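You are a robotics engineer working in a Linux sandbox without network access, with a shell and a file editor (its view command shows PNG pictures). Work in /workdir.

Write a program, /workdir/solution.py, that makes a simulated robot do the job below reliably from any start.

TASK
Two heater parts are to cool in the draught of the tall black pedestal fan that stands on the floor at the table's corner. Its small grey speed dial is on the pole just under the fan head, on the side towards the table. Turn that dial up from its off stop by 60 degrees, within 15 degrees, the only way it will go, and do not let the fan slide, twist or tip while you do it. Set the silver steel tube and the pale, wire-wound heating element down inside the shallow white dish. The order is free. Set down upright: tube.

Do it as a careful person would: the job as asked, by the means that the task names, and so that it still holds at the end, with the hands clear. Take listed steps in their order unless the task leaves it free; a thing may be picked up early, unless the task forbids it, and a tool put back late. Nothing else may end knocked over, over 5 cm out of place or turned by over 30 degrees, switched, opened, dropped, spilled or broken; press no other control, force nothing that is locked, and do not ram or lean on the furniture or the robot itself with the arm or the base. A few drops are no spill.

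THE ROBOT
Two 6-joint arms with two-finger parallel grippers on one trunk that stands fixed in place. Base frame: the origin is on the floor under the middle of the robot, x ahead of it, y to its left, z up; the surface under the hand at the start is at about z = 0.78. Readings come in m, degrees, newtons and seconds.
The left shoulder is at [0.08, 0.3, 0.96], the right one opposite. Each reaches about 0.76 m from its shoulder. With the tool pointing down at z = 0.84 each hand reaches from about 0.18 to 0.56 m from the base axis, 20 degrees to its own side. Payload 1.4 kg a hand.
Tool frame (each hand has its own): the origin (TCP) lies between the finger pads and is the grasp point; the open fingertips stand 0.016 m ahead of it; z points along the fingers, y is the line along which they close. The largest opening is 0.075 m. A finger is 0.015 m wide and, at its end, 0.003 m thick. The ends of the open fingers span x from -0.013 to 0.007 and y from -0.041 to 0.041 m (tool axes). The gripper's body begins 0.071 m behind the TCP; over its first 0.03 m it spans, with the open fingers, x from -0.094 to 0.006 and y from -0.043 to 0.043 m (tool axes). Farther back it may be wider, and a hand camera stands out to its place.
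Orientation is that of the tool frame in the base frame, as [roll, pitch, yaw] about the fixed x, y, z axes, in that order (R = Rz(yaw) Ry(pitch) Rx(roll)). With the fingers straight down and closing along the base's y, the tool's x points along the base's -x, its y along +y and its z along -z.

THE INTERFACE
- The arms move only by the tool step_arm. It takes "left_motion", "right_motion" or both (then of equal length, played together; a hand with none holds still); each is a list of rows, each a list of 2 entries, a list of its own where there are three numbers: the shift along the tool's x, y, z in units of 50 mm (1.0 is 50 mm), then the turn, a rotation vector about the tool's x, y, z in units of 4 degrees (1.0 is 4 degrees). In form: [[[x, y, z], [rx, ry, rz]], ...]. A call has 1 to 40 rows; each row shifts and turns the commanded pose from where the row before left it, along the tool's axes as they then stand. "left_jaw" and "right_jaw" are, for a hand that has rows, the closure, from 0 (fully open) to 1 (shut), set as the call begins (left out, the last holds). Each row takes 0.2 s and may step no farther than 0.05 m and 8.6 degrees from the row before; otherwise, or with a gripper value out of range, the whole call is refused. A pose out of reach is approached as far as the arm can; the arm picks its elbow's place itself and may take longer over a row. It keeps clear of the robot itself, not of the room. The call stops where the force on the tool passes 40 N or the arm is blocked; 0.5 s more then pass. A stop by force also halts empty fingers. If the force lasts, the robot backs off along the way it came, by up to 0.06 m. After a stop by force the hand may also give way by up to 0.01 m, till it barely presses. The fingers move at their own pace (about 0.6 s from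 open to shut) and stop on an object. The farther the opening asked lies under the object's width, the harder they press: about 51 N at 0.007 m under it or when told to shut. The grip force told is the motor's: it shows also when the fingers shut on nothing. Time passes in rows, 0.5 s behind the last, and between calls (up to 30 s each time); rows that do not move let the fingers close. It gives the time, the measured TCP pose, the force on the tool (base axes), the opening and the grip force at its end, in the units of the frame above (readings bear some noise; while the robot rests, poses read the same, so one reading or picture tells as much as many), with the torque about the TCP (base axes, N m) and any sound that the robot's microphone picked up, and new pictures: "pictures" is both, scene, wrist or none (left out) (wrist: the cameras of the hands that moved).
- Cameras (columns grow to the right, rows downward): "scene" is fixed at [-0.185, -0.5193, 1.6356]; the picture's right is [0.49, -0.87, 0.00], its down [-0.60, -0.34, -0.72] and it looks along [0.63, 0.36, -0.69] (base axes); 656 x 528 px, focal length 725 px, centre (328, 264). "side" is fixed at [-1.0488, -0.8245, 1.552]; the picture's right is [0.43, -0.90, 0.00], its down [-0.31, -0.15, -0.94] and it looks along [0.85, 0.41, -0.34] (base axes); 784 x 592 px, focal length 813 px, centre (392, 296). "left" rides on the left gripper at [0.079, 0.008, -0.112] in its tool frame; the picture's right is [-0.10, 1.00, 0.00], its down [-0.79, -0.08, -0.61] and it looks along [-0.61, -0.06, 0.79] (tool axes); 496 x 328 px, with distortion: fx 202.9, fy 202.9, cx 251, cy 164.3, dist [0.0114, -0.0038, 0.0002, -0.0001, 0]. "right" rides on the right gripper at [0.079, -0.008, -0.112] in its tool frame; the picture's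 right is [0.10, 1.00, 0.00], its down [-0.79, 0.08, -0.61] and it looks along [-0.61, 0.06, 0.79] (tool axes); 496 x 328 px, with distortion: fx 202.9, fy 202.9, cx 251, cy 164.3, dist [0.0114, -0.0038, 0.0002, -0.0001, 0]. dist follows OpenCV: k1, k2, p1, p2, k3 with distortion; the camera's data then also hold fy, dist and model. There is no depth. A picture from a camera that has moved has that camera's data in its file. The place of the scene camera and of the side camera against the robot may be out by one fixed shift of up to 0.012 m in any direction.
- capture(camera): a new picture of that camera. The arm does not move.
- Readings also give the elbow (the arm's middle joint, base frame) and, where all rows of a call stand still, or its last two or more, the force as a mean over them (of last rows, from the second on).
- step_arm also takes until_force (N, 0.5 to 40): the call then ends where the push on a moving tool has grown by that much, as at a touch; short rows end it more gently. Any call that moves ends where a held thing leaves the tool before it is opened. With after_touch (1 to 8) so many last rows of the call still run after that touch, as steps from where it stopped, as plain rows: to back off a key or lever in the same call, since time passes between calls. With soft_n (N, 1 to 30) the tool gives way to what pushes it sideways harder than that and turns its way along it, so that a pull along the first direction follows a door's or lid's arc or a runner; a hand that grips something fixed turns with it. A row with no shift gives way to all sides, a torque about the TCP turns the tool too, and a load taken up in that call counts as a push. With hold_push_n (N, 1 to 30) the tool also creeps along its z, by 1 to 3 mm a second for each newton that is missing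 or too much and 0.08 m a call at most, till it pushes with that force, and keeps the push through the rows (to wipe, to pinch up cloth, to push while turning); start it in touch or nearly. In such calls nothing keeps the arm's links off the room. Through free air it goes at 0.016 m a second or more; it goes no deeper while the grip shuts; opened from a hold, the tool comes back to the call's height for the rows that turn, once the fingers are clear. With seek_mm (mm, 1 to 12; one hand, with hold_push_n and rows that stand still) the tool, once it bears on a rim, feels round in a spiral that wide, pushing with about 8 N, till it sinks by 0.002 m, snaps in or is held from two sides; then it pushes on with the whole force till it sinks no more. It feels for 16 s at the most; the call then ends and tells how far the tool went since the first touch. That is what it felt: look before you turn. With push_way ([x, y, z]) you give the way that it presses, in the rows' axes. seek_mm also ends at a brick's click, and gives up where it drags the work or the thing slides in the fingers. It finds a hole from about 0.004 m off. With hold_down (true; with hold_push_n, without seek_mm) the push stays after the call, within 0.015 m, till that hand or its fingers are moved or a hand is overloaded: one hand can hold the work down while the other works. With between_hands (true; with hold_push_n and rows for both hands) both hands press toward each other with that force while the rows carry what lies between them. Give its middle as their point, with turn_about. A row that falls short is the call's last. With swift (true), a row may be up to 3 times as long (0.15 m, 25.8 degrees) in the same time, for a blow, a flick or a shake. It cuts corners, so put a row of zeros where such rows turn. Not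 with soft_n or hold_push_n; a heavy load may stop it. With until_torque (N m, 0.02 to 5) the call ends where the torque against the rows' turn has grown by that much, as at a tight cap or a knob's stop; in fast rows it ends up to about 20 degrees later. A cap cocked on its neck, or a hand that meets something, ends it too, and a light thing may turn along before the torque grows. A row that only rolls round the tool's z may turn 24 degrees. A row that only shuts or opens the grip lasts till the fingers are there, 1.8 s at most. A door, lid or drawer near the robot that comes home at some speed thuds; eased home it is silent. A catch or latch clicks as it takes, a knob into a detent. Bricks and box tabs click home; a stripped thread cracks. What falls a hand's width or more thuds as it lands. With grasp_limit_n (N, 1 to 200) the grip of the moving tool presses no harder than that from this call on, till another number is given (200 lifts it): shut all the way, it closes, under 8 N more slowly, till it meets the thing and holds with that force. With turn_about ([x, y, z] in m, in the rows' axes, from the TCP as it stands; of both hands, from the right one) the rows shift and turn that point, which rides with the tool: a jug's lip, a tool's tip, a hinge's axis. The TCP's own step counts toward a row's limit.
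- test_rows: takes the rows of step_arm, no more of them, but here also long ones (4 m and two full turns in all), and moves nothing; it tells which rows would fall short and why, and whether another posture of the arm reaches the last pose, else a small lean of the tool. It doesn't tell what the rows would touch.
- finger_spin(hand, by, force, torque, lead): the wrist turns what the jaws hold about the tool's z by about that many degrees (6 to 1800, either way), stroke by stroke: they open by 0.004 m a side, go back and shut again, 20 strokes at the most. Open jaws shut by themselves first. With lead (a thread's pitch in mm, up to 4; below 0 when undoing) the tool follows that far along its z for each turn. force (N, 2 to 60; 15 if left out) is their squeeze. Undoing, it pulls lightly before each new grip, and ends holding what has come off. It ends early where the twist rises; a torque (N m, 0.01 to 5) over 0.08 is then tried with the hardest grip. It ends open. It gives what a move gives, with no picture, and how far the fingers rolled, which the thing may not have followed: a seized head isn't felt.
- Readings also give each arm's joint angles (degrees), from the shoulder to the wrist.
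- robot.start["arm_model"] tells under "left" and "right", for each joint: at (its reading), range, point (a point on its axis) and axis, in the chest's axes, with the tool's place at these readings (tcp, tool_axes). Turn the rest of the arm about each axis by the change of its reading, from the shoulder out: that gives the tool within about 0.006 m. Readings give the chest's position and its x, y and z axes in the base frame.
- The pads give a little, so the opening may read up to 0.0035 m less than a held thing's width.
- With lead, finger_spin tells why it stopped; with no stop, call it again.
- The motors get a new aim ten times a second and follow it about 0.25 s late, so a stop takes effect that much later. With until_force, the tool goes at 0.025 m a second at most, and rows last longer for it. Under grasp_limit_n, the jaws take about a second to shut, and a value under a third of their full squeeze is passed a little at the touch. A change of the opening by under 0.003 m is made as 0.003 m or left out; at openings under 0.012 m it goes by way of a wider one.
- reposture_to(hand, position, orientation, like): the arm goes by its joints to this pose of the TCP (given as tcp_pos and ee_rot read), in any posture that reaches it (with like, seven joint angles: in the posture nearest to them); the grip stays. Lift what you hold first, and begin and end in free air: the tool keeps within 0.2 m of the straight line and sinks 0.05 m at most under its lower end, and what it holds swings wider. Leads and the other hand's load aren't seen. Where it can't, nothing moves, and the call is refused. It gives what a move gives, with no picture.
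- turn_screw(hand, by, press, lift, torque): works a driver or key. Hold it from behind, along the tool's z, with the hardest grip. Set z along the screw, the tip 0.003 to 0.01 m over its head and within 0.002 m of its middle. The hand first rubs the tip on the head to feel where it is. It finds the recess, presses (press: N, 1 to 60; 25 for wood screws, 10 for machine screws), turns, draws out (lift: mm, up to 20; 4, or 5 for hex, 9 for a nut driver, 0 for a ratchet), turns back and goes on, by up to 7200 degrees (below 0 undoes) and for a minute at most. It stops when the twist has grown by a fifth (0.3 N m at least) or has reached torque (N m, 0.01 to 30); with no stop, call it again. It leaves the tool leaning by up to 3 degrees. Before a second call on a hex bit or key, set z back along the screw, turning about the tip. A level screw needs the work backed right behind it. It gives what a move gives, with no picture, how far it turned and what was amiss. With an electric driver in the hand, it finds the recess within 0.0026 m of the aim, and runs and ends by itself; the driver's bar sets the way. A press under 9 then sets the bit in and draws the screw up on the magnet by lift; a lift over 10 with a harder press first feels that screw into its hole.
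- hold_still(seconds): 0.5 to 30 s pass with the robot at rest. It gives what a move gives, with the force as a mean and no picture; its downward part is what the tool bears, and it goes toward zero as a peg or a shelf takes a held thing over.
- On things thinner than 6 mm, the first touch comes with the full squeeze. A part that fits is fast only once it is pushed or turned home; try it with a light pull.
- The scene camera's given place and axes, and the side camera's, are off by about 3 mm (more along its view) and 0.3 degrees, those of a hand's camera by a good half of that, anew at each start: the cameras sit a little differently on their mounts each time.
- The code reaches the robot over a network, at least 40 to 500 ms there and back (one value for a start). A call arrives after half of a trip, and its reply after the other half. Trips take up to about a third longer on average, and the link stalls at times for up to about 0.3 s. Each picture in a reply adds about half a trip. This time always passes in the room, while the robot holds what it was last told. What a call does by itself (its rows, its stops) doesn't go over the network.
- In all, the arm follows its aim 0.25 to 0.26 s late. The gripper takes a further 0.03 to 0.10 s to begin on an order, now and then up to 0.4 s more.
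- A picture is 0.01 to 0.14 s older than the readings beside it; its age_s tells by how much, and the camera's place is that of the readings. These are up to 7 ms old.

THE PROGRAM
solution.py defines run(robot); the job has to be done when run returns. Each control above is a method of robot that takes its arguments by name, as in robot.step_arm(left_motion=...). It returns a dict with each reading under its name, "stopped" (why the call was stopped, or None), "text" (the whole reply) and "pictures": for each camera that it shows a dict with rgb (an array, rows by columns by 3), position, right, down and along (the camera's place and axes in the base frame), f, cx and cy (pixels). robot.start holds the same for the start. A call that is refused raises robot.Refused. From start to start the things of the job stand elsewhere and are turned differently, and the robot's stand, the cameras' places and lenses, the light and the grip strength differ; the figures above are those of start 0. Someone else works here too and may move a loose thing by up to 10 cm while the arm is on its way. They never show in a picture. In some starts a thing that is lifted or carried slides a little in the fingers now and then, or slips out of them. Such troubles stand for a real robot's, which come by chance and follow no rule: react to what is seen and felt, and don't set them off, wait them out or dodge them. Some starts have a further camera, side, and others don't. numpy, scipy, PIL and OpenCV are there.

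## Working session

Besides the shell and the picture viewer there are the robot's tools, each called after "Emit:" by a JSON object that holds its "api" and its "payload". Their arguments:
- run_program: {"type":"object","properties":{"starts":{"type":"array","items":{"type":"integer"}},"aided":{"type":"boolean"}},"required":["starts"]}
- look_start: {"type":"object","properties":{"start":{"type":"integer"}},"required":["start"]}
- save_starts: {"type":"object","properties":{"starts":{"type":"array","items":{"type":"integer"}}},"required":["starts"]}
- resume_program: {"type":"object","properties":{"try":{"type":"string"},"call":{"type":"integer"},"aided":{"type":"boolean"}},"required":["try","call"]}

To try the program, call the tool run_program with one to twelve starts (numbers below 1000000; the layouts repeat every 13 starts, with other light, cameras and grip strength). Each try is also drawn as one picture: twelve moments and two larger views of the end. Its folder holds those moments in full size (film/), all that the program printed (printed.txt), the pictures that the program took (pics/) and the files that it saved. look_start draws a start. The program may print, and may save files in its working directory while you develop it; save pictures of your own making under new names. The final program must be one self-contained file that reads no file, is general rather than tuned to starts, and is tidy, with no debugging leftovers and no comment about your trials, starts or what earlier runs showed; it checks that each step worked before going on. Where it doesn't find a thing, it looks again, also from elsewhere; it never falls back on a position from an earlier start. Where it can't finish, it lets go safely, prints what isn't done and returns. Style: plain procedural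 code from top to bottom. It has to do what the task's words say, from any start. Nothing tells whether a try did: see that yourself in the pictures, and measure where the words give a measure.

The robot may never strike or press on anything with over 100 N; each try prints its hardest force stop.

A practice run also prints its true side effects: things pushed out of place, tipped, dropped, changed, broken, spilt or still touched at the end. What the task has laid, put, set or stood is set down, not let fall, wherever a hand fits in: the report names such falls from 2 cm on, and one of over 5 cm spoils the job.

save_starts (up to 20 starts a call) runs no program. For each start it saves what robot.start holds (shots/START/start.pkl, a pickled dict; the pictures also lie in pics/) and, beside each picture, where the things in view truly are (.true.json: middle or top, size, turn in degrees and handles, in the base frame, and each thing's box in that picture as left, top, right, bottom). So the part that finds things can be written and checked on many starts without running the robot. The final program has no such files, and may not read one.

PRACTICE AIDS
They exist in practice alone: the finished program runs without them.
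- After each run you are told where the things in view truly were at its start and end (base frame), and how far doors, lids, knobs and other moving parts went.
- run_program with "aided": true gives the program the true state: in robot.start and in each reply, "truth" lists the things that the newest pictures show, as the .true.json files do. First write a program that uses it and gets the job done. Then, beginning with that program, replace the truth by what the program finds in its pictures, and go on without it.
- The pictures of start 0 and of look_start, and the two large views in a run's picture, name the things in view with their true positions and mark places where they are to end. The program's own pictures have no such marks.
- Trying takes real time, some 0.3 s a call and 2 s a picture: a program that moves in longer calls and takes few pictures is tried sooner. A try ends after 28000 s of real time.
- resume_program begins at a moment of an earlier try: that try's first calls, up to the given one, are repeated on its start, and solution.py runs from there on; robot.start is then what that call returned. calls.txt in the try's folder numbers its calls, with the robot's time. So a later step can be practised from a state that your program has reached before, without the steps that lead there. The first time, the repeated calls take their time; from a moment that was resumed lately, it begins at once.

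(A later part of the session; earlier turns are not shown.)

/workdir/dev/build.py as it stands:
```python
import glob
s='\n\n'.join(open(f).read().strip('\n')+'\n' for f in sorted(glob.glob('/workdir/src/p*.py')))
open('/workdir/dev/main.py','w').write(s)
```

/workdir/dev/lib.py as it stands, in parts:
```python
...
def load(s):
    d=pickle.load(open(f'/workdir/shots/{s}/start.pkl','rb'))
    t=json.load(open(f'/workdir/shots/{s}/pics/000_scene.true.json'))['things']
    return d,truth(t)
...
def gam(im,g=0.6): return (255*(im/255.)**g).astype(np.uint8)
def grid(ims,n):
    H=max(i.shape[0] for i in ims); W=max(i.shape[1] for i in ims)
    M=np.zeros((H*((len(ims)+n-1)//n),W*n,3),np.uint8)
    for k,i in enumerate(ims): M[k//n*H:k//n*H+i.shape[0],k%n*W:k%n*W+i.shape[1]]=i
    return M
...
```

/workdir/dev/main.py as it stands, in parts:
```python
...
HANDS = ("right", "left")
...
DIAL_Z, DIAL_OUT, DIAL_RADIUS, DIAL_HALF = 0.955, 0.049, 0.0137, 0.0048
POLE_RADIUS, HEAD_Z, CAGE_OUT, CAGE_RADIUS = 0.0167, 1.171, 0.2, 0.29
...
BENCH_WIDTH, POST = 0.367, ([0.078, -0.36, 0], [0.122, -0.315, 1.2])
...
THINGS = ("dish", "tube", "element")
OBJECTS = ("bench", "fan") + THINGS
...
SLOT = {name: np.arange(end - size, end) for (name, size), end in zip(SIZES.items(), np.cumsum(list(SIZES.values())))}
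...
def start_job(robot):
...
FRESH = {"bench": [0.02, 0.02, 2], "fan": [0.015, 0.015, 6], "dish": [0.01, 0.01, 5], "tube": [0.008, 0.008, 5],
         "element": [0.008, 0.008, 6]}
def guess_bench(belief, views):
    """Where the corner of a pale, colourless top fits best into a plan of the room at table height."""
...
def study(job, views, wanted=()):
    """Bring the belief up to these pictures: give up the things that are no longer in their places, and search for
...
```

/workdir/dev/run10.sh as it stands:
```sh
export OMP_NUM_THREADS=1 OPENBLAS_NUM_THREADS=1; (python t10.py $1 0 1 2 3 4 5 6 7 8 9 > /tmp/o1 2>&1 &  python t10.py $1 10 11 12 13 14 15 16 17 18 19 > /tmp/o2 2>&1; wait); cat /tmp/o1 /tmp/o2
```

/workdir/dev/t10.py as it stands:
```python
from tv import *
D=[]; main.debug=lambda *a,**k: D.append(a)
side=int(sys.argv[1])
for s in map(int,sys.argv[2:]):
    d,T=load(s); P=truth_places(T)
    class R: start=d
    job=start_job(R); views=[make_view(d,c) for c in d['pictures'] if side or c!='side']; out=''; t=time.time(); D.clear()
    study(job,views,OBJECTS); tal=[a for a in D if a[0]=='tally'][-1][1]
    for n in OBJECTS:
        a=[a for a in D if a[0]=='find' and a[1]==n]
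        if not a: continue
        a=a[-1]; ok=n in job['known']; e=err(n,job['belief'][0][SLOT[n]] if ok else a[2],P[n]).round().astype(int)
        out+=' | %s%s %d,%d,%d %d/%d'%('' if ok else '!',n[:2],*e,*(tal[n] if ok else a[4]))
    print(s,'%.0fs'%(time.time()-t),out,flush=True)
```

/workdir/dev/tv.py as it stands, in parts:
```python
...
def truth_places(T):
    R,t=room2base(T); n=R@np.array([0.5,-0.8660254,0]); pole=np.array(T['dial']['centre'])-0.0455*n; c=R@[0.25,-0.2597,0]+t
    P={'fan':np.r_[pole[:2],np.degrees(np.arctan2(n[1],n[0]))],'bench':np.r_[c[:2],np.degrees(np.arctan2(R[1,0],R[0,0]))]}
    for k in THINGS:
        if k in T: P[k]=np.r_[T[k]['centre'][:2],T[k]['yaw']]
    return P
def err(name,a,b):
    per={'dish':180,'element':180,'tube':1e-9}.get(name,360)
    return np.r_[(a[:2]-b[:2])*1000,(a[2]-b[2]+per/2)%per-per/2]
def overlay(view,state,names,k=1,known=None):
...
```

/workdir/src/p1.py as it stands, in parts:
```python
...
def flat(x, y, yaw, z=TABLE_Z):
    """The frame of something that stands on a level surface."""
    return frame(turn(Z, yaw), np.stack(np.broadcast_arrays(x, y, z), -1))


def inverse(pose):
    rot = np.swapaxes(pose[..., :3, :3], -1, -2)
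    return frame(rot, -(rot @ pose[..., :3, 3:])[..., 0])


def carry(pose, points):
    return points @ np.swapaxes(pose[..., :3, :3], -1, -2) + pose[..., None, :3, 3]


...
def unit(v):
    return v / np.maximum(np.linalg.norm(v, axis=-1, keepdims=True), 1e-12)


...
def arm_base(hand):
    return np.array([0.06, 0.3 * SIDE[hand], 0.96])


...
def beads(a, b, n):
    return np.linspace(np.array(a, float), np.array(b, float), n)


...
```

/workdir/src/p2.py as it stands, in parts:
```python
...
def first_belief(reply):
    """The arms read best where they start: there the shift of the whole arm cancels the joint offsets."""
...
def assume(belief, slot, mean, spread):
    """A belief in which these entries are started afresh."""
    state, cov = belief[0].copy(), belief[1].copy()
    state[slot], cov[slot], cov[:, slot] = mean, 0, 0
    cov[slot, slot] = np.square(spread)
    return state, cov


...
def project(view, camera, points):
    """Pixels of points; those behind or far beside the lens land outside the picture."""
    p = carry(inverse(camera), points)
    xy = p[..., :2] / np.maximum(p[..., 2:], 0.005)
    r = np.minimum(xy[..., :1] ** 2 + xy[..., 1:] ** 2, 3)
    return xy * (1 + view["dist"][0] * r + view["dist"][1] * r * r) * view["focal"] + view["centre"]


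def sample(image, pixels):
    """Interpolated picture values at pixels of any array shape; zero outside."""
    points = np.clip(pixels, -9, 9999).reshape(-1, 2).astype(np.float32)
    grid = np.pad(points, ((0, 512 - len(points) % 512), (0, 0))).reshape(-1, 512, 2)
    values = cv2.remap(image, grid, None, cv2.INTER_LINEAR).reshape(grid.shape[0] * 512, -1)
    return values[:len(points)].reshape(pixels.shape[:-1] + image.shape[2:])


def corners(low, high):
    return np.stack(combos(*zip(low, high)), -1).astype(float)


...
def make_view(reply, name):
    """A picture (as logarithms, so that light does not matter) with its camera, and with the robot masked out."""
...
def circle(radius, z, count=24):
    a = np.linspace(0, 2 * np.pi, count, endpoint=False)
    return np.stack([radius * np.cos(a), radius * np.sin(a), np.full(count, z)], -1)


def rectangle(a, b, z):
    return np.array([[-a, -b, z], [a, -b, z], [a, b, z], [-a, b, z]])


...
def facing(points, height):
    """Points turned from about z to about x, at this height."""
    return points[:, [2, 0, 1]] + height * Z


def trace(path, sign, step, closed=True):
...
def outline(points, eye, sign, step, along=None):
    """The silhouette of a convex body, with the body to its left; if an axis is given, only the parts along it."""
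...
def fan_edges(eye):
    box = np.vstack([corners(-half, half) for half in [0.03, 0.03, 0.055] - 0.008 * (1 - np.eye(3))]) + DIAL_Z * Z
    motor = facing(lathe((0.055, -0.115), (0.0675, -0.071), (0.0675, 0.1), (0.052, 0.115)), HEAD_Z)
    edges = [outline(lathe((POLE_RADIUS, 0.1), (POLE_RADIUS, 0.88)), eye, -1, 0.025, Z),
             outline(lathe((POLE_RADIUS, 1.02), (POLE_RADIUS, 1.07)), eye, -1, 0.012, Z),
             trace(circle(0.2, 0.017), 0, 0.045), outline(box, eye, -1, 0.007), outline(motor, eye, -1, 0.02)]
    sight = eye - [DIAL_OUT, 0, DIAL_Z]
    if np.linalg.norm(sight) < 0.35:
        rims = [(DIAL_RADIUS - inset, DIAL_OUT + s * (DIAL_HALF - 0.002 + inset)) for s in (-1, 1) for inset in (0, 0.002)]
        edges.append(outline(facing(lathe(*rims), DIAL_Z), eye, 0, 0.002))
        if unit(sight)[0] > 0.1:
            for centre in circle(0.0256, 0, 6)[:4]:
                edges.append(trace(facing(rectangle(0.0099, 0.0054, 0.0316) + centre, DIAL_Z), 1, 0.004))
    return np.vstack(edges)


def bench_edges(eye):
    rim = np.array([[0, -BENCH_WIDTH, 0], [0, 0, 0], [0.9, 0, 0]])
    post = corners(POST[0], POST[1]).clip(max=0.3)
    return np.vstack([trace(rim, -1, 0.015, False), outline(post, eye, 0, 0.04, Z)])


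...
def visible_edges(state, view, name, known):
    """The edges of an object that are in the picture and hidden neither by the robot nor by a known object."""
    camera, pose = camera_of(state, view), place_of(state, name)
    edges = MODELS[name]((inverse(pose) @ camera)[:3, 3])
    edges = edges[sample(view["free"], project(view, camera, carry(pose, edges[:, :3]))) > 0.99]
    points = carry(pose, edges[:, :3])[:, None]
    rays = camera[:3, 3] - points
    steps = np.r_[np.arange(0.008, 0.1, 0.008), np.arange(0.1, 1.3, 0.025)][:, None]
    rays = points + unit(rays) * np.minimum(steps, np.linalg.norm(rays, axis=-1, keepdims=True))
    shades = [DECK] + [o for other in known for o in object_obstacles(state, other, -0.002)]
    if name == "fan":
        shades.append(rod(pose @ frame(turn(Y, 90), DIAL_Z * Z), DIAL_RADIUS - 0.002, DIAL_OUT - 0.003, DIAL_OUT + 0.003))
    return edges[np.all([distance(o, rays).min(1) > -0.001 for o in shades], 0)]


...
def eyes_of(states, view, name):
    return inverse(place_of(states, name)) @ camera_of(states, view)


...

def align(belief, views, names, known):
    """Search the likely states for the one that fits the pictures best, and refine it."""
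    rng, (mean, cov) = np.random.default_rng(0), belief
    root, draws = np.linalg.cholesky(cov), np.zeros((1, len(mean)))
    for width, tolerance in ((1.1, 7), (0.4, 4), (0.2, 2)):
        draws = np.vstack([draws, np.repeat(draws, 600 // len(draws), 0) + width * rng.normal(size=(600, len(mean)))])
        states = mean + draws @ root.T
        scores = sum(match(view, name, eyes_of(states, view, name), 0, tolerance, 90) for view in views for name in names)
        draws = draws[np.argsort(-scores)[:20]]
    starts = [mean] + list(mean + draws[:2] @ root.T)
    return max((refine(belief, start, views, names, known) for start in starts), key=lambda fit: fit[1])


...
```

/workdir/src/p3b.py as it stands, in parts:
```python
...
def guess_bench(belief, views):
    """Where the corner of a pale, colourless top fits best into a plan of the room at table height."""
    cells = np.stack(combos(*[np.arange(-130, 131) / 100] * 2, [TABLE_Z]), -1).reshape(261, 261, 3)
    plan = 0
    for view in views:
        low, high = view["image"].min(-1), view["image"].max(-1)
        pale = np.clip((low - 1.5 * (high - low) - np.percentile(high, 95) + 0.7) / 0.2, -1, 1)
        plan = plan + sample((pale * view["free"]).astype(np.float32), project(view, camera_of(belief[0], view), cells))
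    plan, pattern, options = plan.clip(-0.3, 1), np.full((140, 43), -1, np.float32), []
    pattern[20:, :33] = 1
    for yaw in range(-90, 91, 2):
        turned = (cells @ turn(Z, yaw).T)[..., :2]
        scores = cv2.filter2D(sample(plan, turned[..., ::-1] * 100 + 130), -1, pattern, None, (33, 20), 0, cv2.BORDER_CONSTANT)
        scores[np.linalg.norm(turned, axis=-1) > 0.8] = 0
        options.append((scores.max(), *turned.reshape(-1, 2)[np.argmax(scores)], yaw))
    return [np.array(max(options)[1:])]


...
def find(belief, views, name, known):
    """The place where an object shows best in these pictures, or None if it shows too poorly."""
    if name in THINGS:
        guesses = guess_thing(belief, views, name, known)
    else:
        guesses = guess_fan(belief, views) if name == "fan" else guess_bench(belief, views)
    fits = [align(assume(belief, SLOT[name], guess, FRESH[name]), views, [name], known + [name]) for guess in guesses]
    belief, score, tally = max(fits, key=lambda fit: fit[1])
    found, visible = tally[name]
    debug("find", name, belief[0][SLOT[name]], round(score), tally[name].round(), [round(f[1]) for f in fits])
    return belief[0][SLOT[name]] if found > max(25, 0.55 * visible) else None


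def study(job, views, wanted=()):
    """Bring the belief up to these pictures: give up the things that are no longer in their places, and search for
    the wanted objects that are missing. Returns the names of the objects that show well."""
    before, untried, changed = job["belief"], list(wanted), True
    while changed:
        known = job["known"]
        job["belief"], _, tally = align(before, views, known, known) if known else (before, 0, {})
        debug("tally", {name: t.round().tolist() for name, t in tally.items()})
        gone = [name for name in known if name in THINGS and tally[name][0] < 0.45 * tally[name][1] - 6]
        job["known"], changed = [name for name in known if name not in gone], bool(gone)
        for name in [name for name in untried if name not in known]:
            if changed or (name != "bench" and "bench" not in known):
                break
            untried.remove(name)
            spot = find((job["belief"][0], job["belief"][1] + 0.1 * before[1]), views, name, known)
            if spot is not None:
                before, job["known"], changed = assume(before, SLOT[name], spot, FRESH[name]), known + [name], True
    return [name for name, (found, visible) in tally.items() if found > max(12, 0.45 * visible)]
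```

View /workdir/start0/pics/000_scene.png

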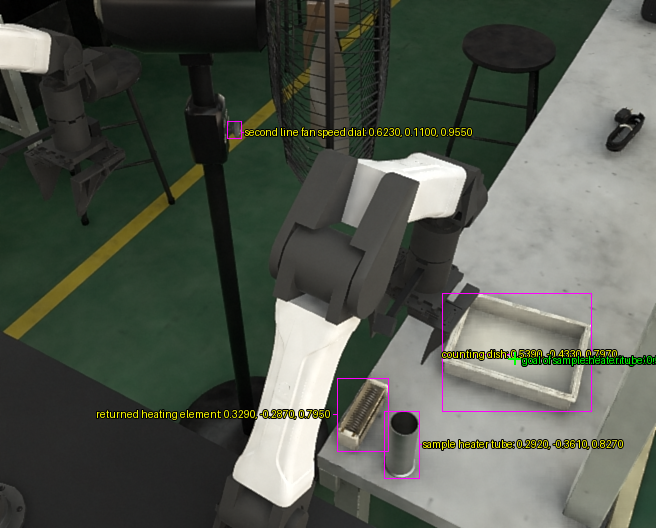

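```bash
cd /workdir/dev; python build.py; cat > l1.py <<'E'
from tv import *
for s in range(20):
    d,T=load(s); P=truth_places(T); b=arm_base('right')
    def f(k): 
        if k not in P: return '%s -'%k
        p=P[k]; return '%s %.3f %.3f %4.0f r%.2f'%(k[:2],p[0],p[1],p[2],np.linalg.norm(p[:2]-b[:2]))
    B=inverse(flat(*P['bench']))
    print(s,'side' in d['pictures'],' | '.join(f(k) for k in OBJECTS), [tuple(np.round(carry(B,np.array([[*P[k][:2],0]]))[0,:2],2).tolist()) for k in THINGS if k in P])
E
python l1.py
```

```text
0 True be 0.250 -0.260    0 r0.19 | fa 0.600 0.149  -60 r0.70 | di 0.539 -0.433   97 r0.50 | tu 0.292 -0.361   96 r0.24 | el 0.329 -0.287    2 r0.27 [(0.29, -0.17), (0.04, -0.1), (0.08, -0.03)]
1 True be 0.200 -0.360    0 r0.15 | fa 0.550 0.049  -60 r0.60 | di 0.752 -0.483  166 r0.72 | tu 0.421 -0.545 -158 r0.44 | el 0.319 -0.424    7 r0.29 [(0.55, -0.12), (0.22, -0.19), (0.12, -0.06)]
2 True be 0.200 -0.260    0 r0.15 | fa 0.550 0.149  -60 r0.67 | di 0.599 -0.406  -97 r0.55 | tu 0.459 -0.402 -125 r0.41 | el 0.354 -0.353  135 r0.30 [(0.4, -0.15), (0.26, -0.14), (0.15, -0.09)]
3 True be 0.250 -0.210    0 r0.21 | fa 0.600 0.199  -60 r0.74 | di 0.570 -0.314   52 r0.51 | tu 0.410 -0.373 -169 r0.36 | el 0.313 -0.290 -155 r0.25 [(0.32, -0.1), (0.16, -0.16), (0.06, -0.08)]
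4 True be 0.250 -0.310    0 r0.19 | fa 0.600 0.099  -60 r0.67 | di 0.672 -0.492  -92 r0.64 | tu 0.441 -0.475   76 r0.42 | el 0.613 -0.339  -10 r0.55 [(0.42, -0.18), (0.19, -0.17), (0.36, -0.03)]
5 True be 0.400 -0.060    0 r0.42 | fa 0.750 0.349  -60 r0.95 | di 0.755 -0.187 -105 r0.70 | tu 0.451 -0.307  -74 r0.39 | el 0.595 -0.252   42 r0.54 [(0.36, -0.13), (0.05, -0.25), (0.19, -0.19)]
6 True be 0.099 -0.467  -45 r0.17 | fa 0.636 -0.425 -105 r0.59 | di 0.339 -0.817 -134 r0.59 | tu 0.134 -0.554 -130 r0.26 | el 0.189 -0.627   18 r0.35 [(0.42, -0.08), (0.09, -0.04), (0.18, -0.05)]
7 True be 0.350 -0.210    0 r0.30 | fa 0.700 0.199  -60 r0.81 | di 0.752 -0.400   34 r0.70 | tu 0.477 -0.392  -32 r0.43 | el 0.564 -0.289   65 r0.50 [(0.4, -0.19), (0.13, -0.18), (0.21, -0.08)]
8 True be 0.300 -0.210    0 r0.26 | fa 0.650 0.199  -60 r0.77 | di 0.610 -0.414  179 r0.56 | tu 0.386 -0.435 -140 r0.35 | el 0.357 -0.251 -175 r0.30 [(0.31, -0.2), (0.09, -0.23), (0.06, -0.04)]
9 True be 0.250 -0.310    0 r0.19 | fa 0.600 0.099  -60 r0.67 | di 0.619 -0.423 -120 r0.57 | tu 0.472 -0.460  127 r0.44 | el 0.436 -0.337   13 r0.38 [(0.37, -0.11), (0.22, -0.15), (0.19, -0.03)]
10 True be 0.250 -0.210    0 r0.21 | fa 0.600 0.199  -60 r0.74 | di 0.553 -0.425    8 r0.51 | tu 0.517 -0.268  -56 r0.46 | el 0.348 -0.253   82 r0.29 [(0.3, -0.22), (0.27, -0.06), (0.1, -0.04)]
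11 True be 0.250 -0.310    0 r0.19 | fa 0.600 0.099  -60 r0.67 | di 0.655 -0.440    7 r0.61 | tu 0.315 -0.493  134 r0.32 | el 0.436 -0.466   31 r0.41 [(0.4, -0.13), (0.06, -0.18), (0.19, -0.16)]
12 True be 0.400 -0.060    0 r0.42 | fa 0.750 0.349  -60 r0.95 | di 0.760 -0.250  -99 r0.70 | tu 0.531 -0.153  -27 r0.49 | el 0.562 -0.087 -167 r0.55 [(0.36, -0.19), (0.13, -0.09), (0.16, -0.03)]
13 True be 0.250 -0.260    0 r0.19 | fa 0.600 0.149  -60 r0.70 | di 0.539 -0.433   97 r0.50 | tu 0.292 -0.361   96 r0.24 | el 0.329 -0.287    2 r0.27 [(0.29, -0.17), (0.04, -0.1), (0.08, -0.03)]
14 True be 0.200 -0.360    0 r0.15 | fa 0.550 0.049  -60 r0.60 | di 0.752 -0.483  166 r0.72 | tu 0.421 -0.545 -158 r0.44 | el 0.319 -0.424    7 r0.29 [(0.55, -0.12), (0.22, -0.19), (0.12, -0.06)]
15 True be 0.200 -0.260    0 r0.15 | fa 0.550 0.149  -60 r0.67 | di 0.599 -0.406  -97 r0.55 | tu 0.459 -0.402 -125 r0.41 | el 0.354 -0.353  135 r0.30 [(0.4, -0.15), (0.26, -0.14), (0.15, -0.09)]
16 True be 0.250 -0.210    0 r0.21 | fa 0.600 0.199  -60 r0.74 | di 0.570 -0.314   52 r0.51 | tu 0.410 -0.373 -169 r0.36 | el 0.313 -0.290 -155 r0.25 [(0.32, -0.1), (0.16, -0.16), (0.06, -0.08)]
17 True be 0.250 -0.310    0 r0.19 | fa 0.600 0.099  -60 r0.67 | di 0.672 -0.492  -92 r0.64 | tu 0.441 -0.475   76 r0.42 | el 0.613 -0.339  -10 r0.55 [(0.42, -0.18), (0.19, -0.17), (0.36, -0.03)]
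18 True be 0.400 -0.060    0 r0.42 | fa 0.750 0.349  -60 r0.95 | di 0.755 -0.187 -105 r0.70 | tu 0.451 -0.307  -74 r0.39 | el 0.595 -0.252   42 r0.54 [(0.36, -0.13), (0.05, -0.25), (0.19, -0.19)]
19 True be 0.099 -0.467  -45 r0.17 | fa 0.636 -0.425 -105 r0.59 | di 0.339 -0.817 -134 r0.59 | tu 0.134 -0.554 -130 r0.26 | el 0.189 -0.627   18 r0.35 [(0.42, -0.08), (0.09, -0.04), (0.18, -0.05)]
```

```bash
cd /workdir/dev; cat > l2.py <<'E'
from tv import *
ims=[]
for s in map(int,sys.argv[1:]):
    d,T=load(s); P=truth_places(T)
    class R: start=d
    job=start_job(R); views=[make_view(d,c) for c in d['pictures'] if c!='side']
    g=guess_bench(job['belief'],views)[0]; print(s,err('bench',g,P['bench']).round())
    b=assume(job['belief'],SLOT['bench'],g,FRESH['bench'])
    b2,sc,t=align(b,views,['bench'],['bench']); print('  ',err('bench',b2[0][SLOT['bench']],P['bench']).round(),t)
    v={v['name']:v for v in views}
    ims.append(overlay(v['scene'],b2[0],['bench'])); ims.append(grid([overlay(v[h],b2[0],['bench']) for h in HANDS],1)[::1])
cv2.imwrite('/workdir/v/a.png',grid(ims,4))
E
python l2.py 3 0 13 16
```

```text
3 [-17.  34.  -6.]
   [-1. 17. -1.] {'bench': array([ 69.927, 120.   ])}
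0 [ 10. -13.   4.]
   [14. -3.  0.] {'bench': array([75.56, 87.  ])}
13 [ -9. -42.   2.]
   [ -2. -21.   1.] {'bench': array([ 82.811, 133.   ])}
16 [28. 29. -8.]
   [12. 31. -1.] {'bench': array([ 72.765, 123.   ])}
```

View /workdir/v/a.png

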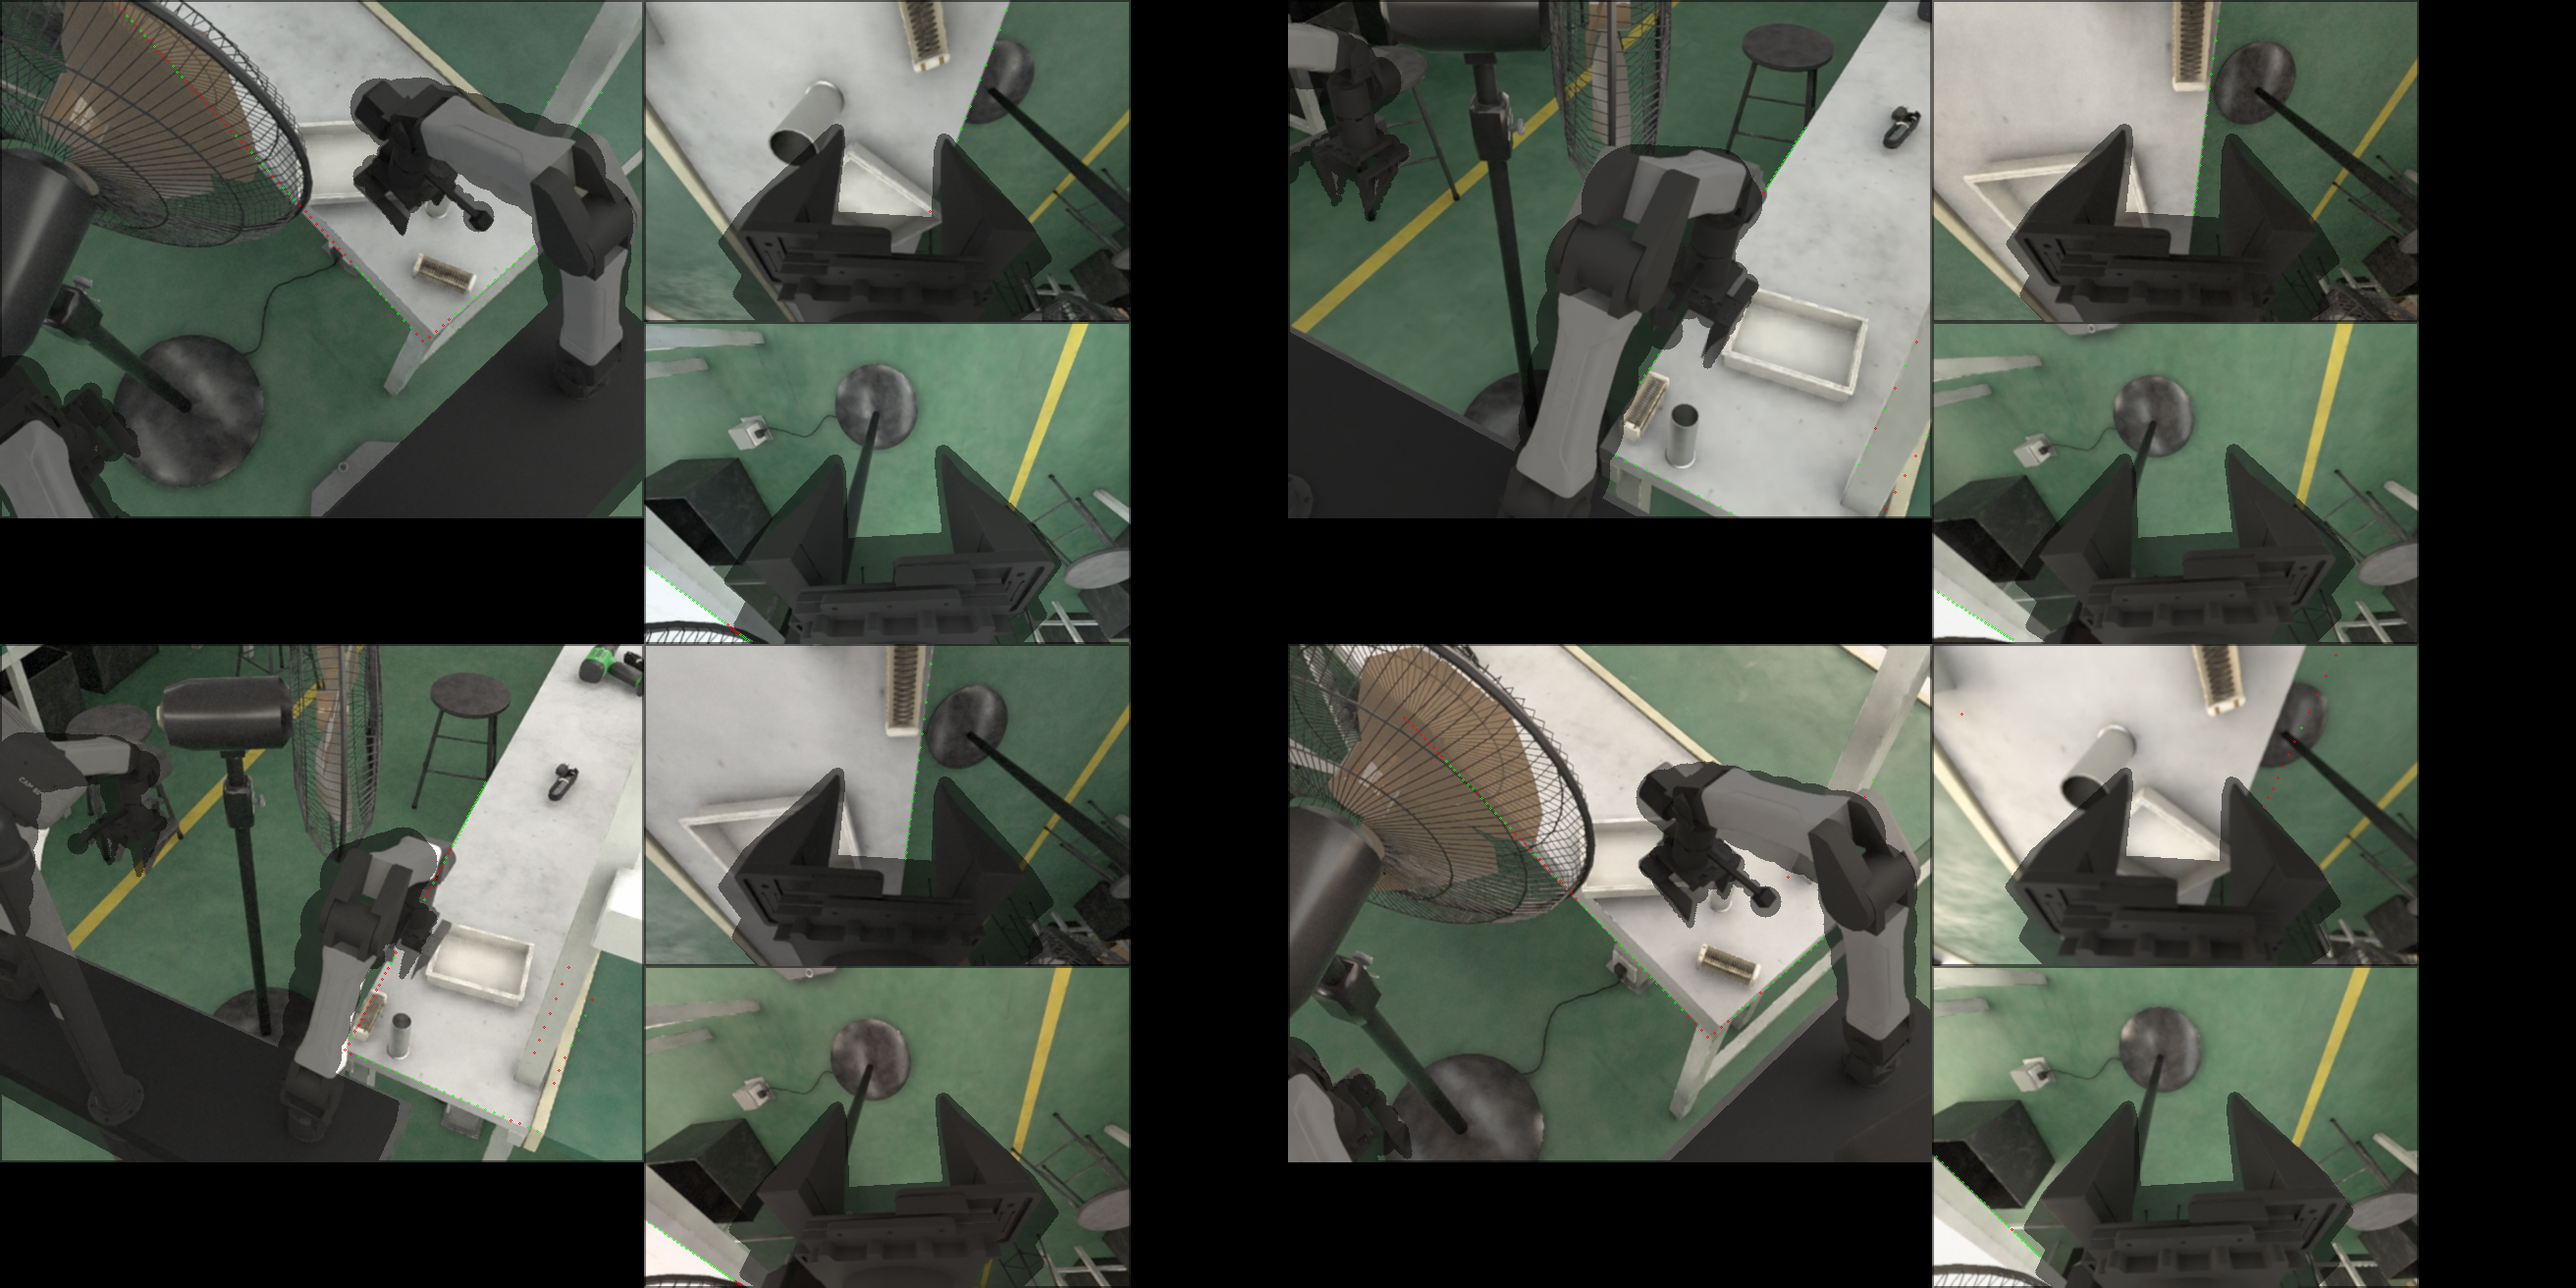

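```bash
cd /workdir/dev; cat > l3.py <<'E'
from tv import *
V=[]
for s in range(20):
    d,T=load(s); P=truth_places(T); b=first_belief(d)
    for k in P: b=assume(b,SLOT[k],P[k],[.001,.001,.3])
    for c in('scene','side'):
        if c not in d['pictures']: continue
        v=make_view(d,c); names=[k for k in OBJECTS if k!='bench']
        b2,sc,t=align(b,[v],names,names); V.append((s,v,b2[0]))
        v.pop('evidence')
pickle.dump(V,open('/tmp/V.pkl','wb'))
E
python l3.py; cat > l4.py <<'E'
from tv import *
V=pickle.load(open('/tmp/V.pkl','rb'))
# slab: brightness along z on both faces
for face,path in (('y0',beads([0.03,0,0],[0.25,0,0],40)),('x0',beads([0,-.03,0],[0,-.3,0],40))):
  for s,v,st in V:
    eye=eyes_of(st,v,'bench'); e=eye[:3,3]
    if v['name']!='scene' or (e[1]<.3 if face=='y0' else e[0]>-.3) or s>9: continue
    zs=np.arange(0.015,-0.07,-.005); px=project(v,eye,(path[None]+zs[:,None,None]*Z).reshape(-1,3)).reshape(len(zs),-1,2)
    ok=sample(v['free'],px).min(0)>.99
    if ok.sum()>5: print(face,s,np.median(np.exp(sample(v['image'],px).mean(-1))[:,ok],1).round().astype(int))
print(zs)
# ring darkness
xs=np.arange(.18,.225,.003); rs=np.arange(.27,.31,.003); M=np.zeros((len(xs),len(rs)))
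for s,v,st in V:
    eye=eyes_of(st,v,'fan'); g=v['image'].mean(-1); g=g-cv2.GaussianBlur(g,(0,0),4)
    for i,x in enumerate(xs):
        for j,r in enumerate(rs):
            px=project(v,eye,facing(circle(r,x,200),HEAD_Z)); M[i,j]+=(sample(g,px)*sample(v['free'],px)).mean()
print(rs); 
for x,m in zip(xs,M): print('%.3f'%x,(m*10).round().astype(int))
E
python l4.py
```

```text
y0 3 [148 145 130 114 107 105 106 105 102  99  98  98  98  98  96  87  68]
y0 5 [86 86 84 80 79 79 79 79 80 79 79 78 77 78 77 78 77]
x0 0 [154 154 152 113  96  97  97  96  92  64  64  63  64  66  67  71  74]
x0 1 [200 201 205 152 132 132 131 131 131  46  44  44  44  44  44  44  44]
x0 9 [221 222 205 160 125 120 122 123 115  89  87  87  88  89  87  88  90]
[ 0.015  0.01   0.005 -0.    -0.005 -0.01  -0.015 -0.02  -0.025 -0.03  -0.035 -0.04  -0.045 -0.05  -0.055 -0.06  -0.065]
[0.27  0.273 0.276 0.279 0.282 0.285 0.288 0.291 0.294 0.297 0.3   0.303 0.306 0.309]
0.180 [5 4 3 1 1 3 3 4 4 3 3 3 3 3]
0.183 [6 6 5 3 1 3 3 4 4 3 3 3 2 3]
0.186 [6 7 6 6 3 4 4 5 6 5 4 4 4 4]
0.189 [5 6 7 8 7 6 7 8 9 7 7 6 5 5]
0.192 [-1  0  2  3  6  7 10 11 11 10  9  8  6  4]
0.195 [-11 -11 -12 -13 -13 -15 -18 -19 -12  -8  -7  -6  -6  -7]
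0.198 [-16 -19 -23 -27 -29 -36 -39 -39 -37 -30 -23 -19 -15 -12]
0.201 [-11 -13 -15 -16 -18 -20 -20 -19 -15  -9  -7  -8  -8  -8]
0.204 [ 0  0  1  1  0 -2 -2 -2 -1  0  0 -1 -3 -4]
0.207 [ 4  4  5  7  8  8  9 11  9  7  5  4  2  0]
0.210 [6 5 7 7 7 5 7 9 9 9 9 8 5 4]
0.213 [6 6 6 6 5 3 5 6 6 5 5 6 5 4]
0.216 [4 4 4 4 3 2 3 4 4 4 4 4 4 3]
0.219 [3 3 3 2 1 1 2 3 3 3 2 2 2 2]
0.222 [ 2  2  2  2  0 -1  0  1  2  2  2  1  1  1]
0.225 [ 0  0 -1 -2 -3 -2  0  0  0  1  1  0  0  1]
```

```bash
cd /workdir/dev; cat > l5.py <<'E'
from tv import *
V=pickle.load(open('/tmp/V.pkl','rb')); ims=[]
for s,v,st in V:
    if (s,v['name']) not in((3,'scene'),(0,'scene'),(16,'scene'),(1,'side')): continue
    k=2; im=cv2.resize(gam(np.clip(np.exp(v['image'])-10,0,255)[:,:,::-1],0.7),None,fx=k,fy=k,interpolation=cv2.INTER_CUBIC)
    def dots(name,P,c):
        for p in project(v,eyes_of(st,v,name),P): cv2.circle(im,((p+.5)*k-.5).round().astype(int).tolist(),1,c,-1)
    dots('fan',facing(circle(.288,.198,60),HEAD_Z),(0,255,255))
    for z,c in((0,(0,255,0)),(-.028,(0,0,255)),(-.065,(255,0,0))):
        dots('bench',np.vstack([beads([0,0,z],[.9,0,z],30),beads([0,0,z],[0,-.367,z],12)]),c)
    ims.append(im[:860,:1300] if s in(3,16) else im[:1050,300:1300] if s==0 else im[100:1000,400:1400])
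cv2.imwrite('/workdir/v/a.png',grid([ims[2],ims[1]],2))
E
python l5.py
```

```text
(no output)
```

View /workdir/v/a.png

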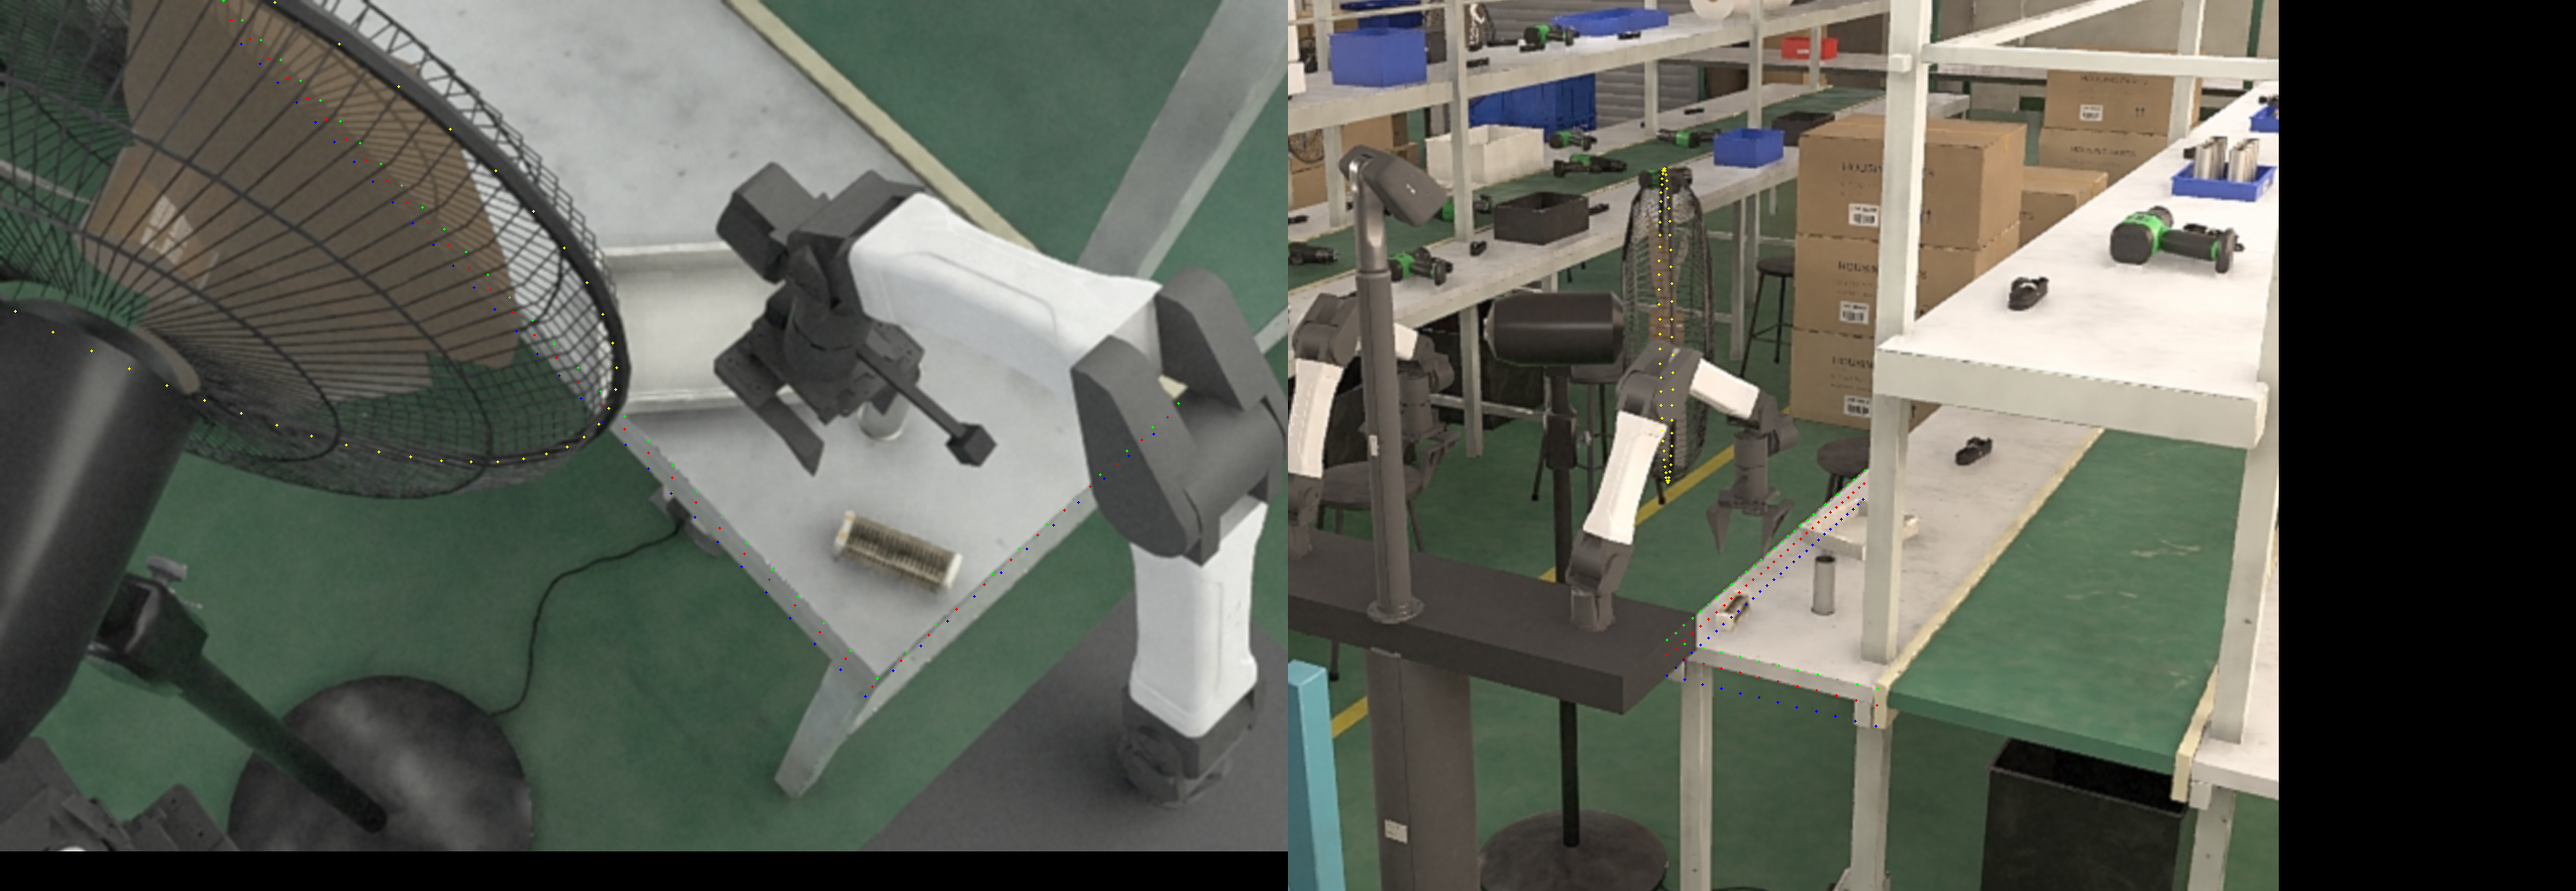

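```bash
cd /workdir; python - <<'E'
import re
p=open('src/p2.py').read()
p=p.replace('''                edges.append(trace(facing(rectangle(0.0099, 0.0054, 0.0316) + centre, DIAL_Z), 1, 0.004))
    return''','''                edges.append(trace(facing(rectangle(0.0099, 0.0054, 0.0316) + centre, DIAL_Z), 1, 0.004))
    else:
        for side in (1, -1):
            hoop = trace(facing(circle(CAGE_RADIUS - 0.002, CAGE_OUT - 0.002, 90), HEAD_Z), side, 0.05)
            hoop[:, :3] += side * 0.004 * unit(np.cross(eye - hoop[:, :3], hoop[:, 3:6]))
            edges.append(hoop)
    return''')
p=p.replace('''    post = corners(POST[0], POST[1]).clip(max=0.3)
    return np.vstack([trace(rim, -1, 0.015, False), outline(post, eye, 0, 0.04, Z)])
''','''    edges = [trace(rim, -1, 0.015, False), outline(corners(*POST).clip(max=0.3), eye, 0, 0.04, Z)]
    for side, outward, depth in ((rim[:2], -X, 0.028), (rim[1:], Y, 0.068)):
        if eye @ outward > 0.3 * eye[2]:
            edges.append(trace(side - depth * Z, -1, 0.03, False))
    return np.vstack(edges)
''')
p=p.replace('''    if name == "fan":
        shades.append(''','''    if name == "fan":
        shades = [o for o in shades if o[0] != "cage"]
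        shades.append(''')
p=p.replace('''def align(belief, views, names, known):
    """Search the likely states for the one that fits the pictures best, and refine it."""''','''def align(belief, views, names, known, hints=()):
    """Search the likely states for the one that fits the pictures best, and refine it."""''')
p=p.replace("starts = [mean] + list(mean + draws[:2] @ root.T)","starts = [mean, *hints, *(mean + draws[:2] @ root.T)]")
open('src/p2.py','w').write(p)
p=open('src/p3b.py').read()
p=p.replace('''    return [np.array(max(options)[1:])]
''','''    return np.array(max(options)[1:]) + [[0, 0, 0], [0, 0.02, -3], [0, -0.02, 3], [0, 0.02, 3], [0, -0.02, -3]]
''')
p=p.replace('''"""The place where an object shows best in these pictures, or None if it shows too poorly."""''','''"""The state in which an object shows best in these pictures, or None if it shows too poorly."""''')
p=p.replace("return belief[0][SLOT[name]] if found > max(25, 0.55 * visible) else None","return belief[0] if found > max(25, (0.55 if name in THINGS else 0.4) * visible) else None")
p=p.replace("before, untried, changed = job[\"belief\"], list(wanted), True","before, untried, hints, changed = job[\"belief\"], list(wanted), [], True")
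p=p.replace("align(before, views, known, known) if known","align(before, views, known, known, hints) if known")
p=p.replace('''            spot = find((job["belief"][0], job["belief"][1] + 0.1 * before[1]), views, name, known)
            if spot is not None:
                before, job["known"], changed = assume(before, SLOT[name], spot, FRESH[name]), known + [name], True
''','''            state = find((job["belief"][0], job["belief"][1] + 0.1 * before[1]), views, name, known)
            if state is not None:
                before = assume(before, SLOT[name], state[SLOT[name]], FRESH[name])
                job["known"], hints, changed = known + [name], [state], True
''')
open('src/p3b.py','w').write(p)
E
cd dev; python build.py; sh run10.sh 0
```

```text
0 13s  | be 2,0,0 68/108 | fa 4,2,-1 220/317 | di 2,0,0 133/177 | tu 2,1,0 50/71 | el 2,1,0 83/103
1 14s  | be 2,-3,0 72/100 | fa -4,-9,-1 236/346 | di 2,-5,-1 93/131 | tu 1,-3,0 128/143 | el 0,-3,0 92/116
2 14s  | be -1,0,0 78/107 | fa -1,-2,0 323/383 | di -1,-3,-1 99/115 | tu -1,-3,0 84/108 | el -2,-1,0 91/109
3 14s  | be 0,0,1 69/86 | fa -2,5,0 272/327 | di 0,2,0 75/93 | tu 1,2,0 54/72 | el 0,1,1 88/101
4 12s  | be -1,0,0 90/106 | fa 2,0,0 305/373 | di -1,0,0 146/171 | tu -1,1,0 101/138 | !el -24,-192,-76 44/108
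5 13s  | be 2,1,0 119/144 | fa 3,0,0 243/317 | di 4,-2,0 150/219 | tu 2,-2,0 96/140 | el 3,-3,1 69/96
6 13s  | be 6,9,0 78/104 | fa 12,11,25 150/193 | di 6,5,0 126/187 | tu 6,8,0 74/142 | el 6,6,0 111/139
7 12s  | be -2,2,0 105/135 | fa -2,3,0 264/335 | di -1,2,0 119/167 | !tu -30,-130,0 42/94 | el -2,2,1 107/142
8 13s  | be 0,0,0 111/132 | fa 2,0,0 280/358 | di 0,-2,0 111/130 | tu 0,-1,0 92/118 | el 0,0,0 111/134
9 14s  | be -3,2,0 95/134 | fa -2,1,-1 246/333 | di -3,-1,0 139/171 | tu -3,-1,0 103/141 | el -4,1,1 87/113
10 14s  | be 1,1,0 84/105 | fa 2,0,0 287/343 | di 0,-1,0 94/116 | tu 1,0,0 52/76 | el 1,0,0 109/140
11 13s  | be 0,-2,0 89/106 | fa -1,-3,0 287/356 | di 2,-3,1 118/151 | tu 2,-5,0 54/71 | el 2,-3,0 139/179
12 14s  | be -2,4,0 119/147 | fa -2,0,1 244/291 | di 3,-1,1 182/254 | tu 2,-2,0 51/70 | el 2,-2,1 114/138
13 14s  | be 4,-2,0 111/154 | fa 9,0,0 285/359 | di 5,-4,-1 147/202 | tu 5,-3,0 53/71 | el 4,-2,-1 92/116
14 14s  | be 3,-1,0 76/92 | fa 2,-4,-1 249/338 | di 1,-3,0 76/103 | tu 2,-1,0 123/143 | el 2,-1,0 95/116
15 13s  | be -3,-4,0 82/111 | fa -2,-4,3 290/377 | di -1,-5,0 115/137 | tu -1,-4,0 82/108 | el -1,-4,0 114/139
16 12s  | be 0,-2,0 75/107 | fa 2,2,0 260/317 | !di 522,58,44 4/7 | tu 2,-1,0 61/79 | el 0,-1,0 81/99
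17 12s  | be -2,-1,0 97/116 | fa -1,-2,0 293/363 | di -1,-1,0 143/168 | tu -1,0,0 105/137 | !el 140,-328,9 47/97
18 12s  | be 3,3,0 129/148 | fa 0,4,0 247/297 | di 3,4,0 163/231 | tu 4,0,0 48/71 | !el 95,123,33 51/134
19 13s  | be 2,13,0 110/132 | fa 5,8,0 188/248 | di 1,9,0 155/219 | tu 5,8,0 79/121 | el 3,8,0 112/139
```

```bash
cd /workdir/dev; cat > l2.py <<'E'
from tv import *
ims=[]; main.debug=lambda *a,**k: print(*a) if a[0]=='find' else 0
for s in map(int,sys.argv[1:]):
    d,T=load(s); P=truth_places(T)
    class R: start=d
    job=start_job(R); views=[make_view(d,c) for c in d['pictures'] if c!='side']
    study(job,views,OBJECTS); st=job['belief'][0]; print(P['fan'],np.sqrt(np.diag(job['belief'][1]))[SLOT['fan']])
    v={v['name']:v for v in views}
    ims.append(overlay(v['scene'],st,job['known'])); ims.append(grid([overlay(v[h],st,job['known']) for h in HANDS],1)[::1])
cv2.imwrite('/workdir/v/a.png',grid(ims,4))
E
python l2.py 6
```

```text
find bench [  0.105  -0.456 -45.025] 55 [ 94. 121.] [54, 55, 52, 41, 54]
find fan [  0.646  -0.418 -77.148] 85 [147. 195.] [85, 85, 83, 73]
find dish [ 0.344 -0.813 45.721] 71 [130. 186.] [71, 71, 71, 70]
find tube [  0.141  -0.547 -96.904] 31 [ 79. 142.] [31, 30, 30, 30]
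find element [ 0.195 -0.621 17.907] 71 [113. 139.] [71, 70, 25, 17]
[   0.636   -0.425 -105.   ] [0.004 0.003 0.422]
```

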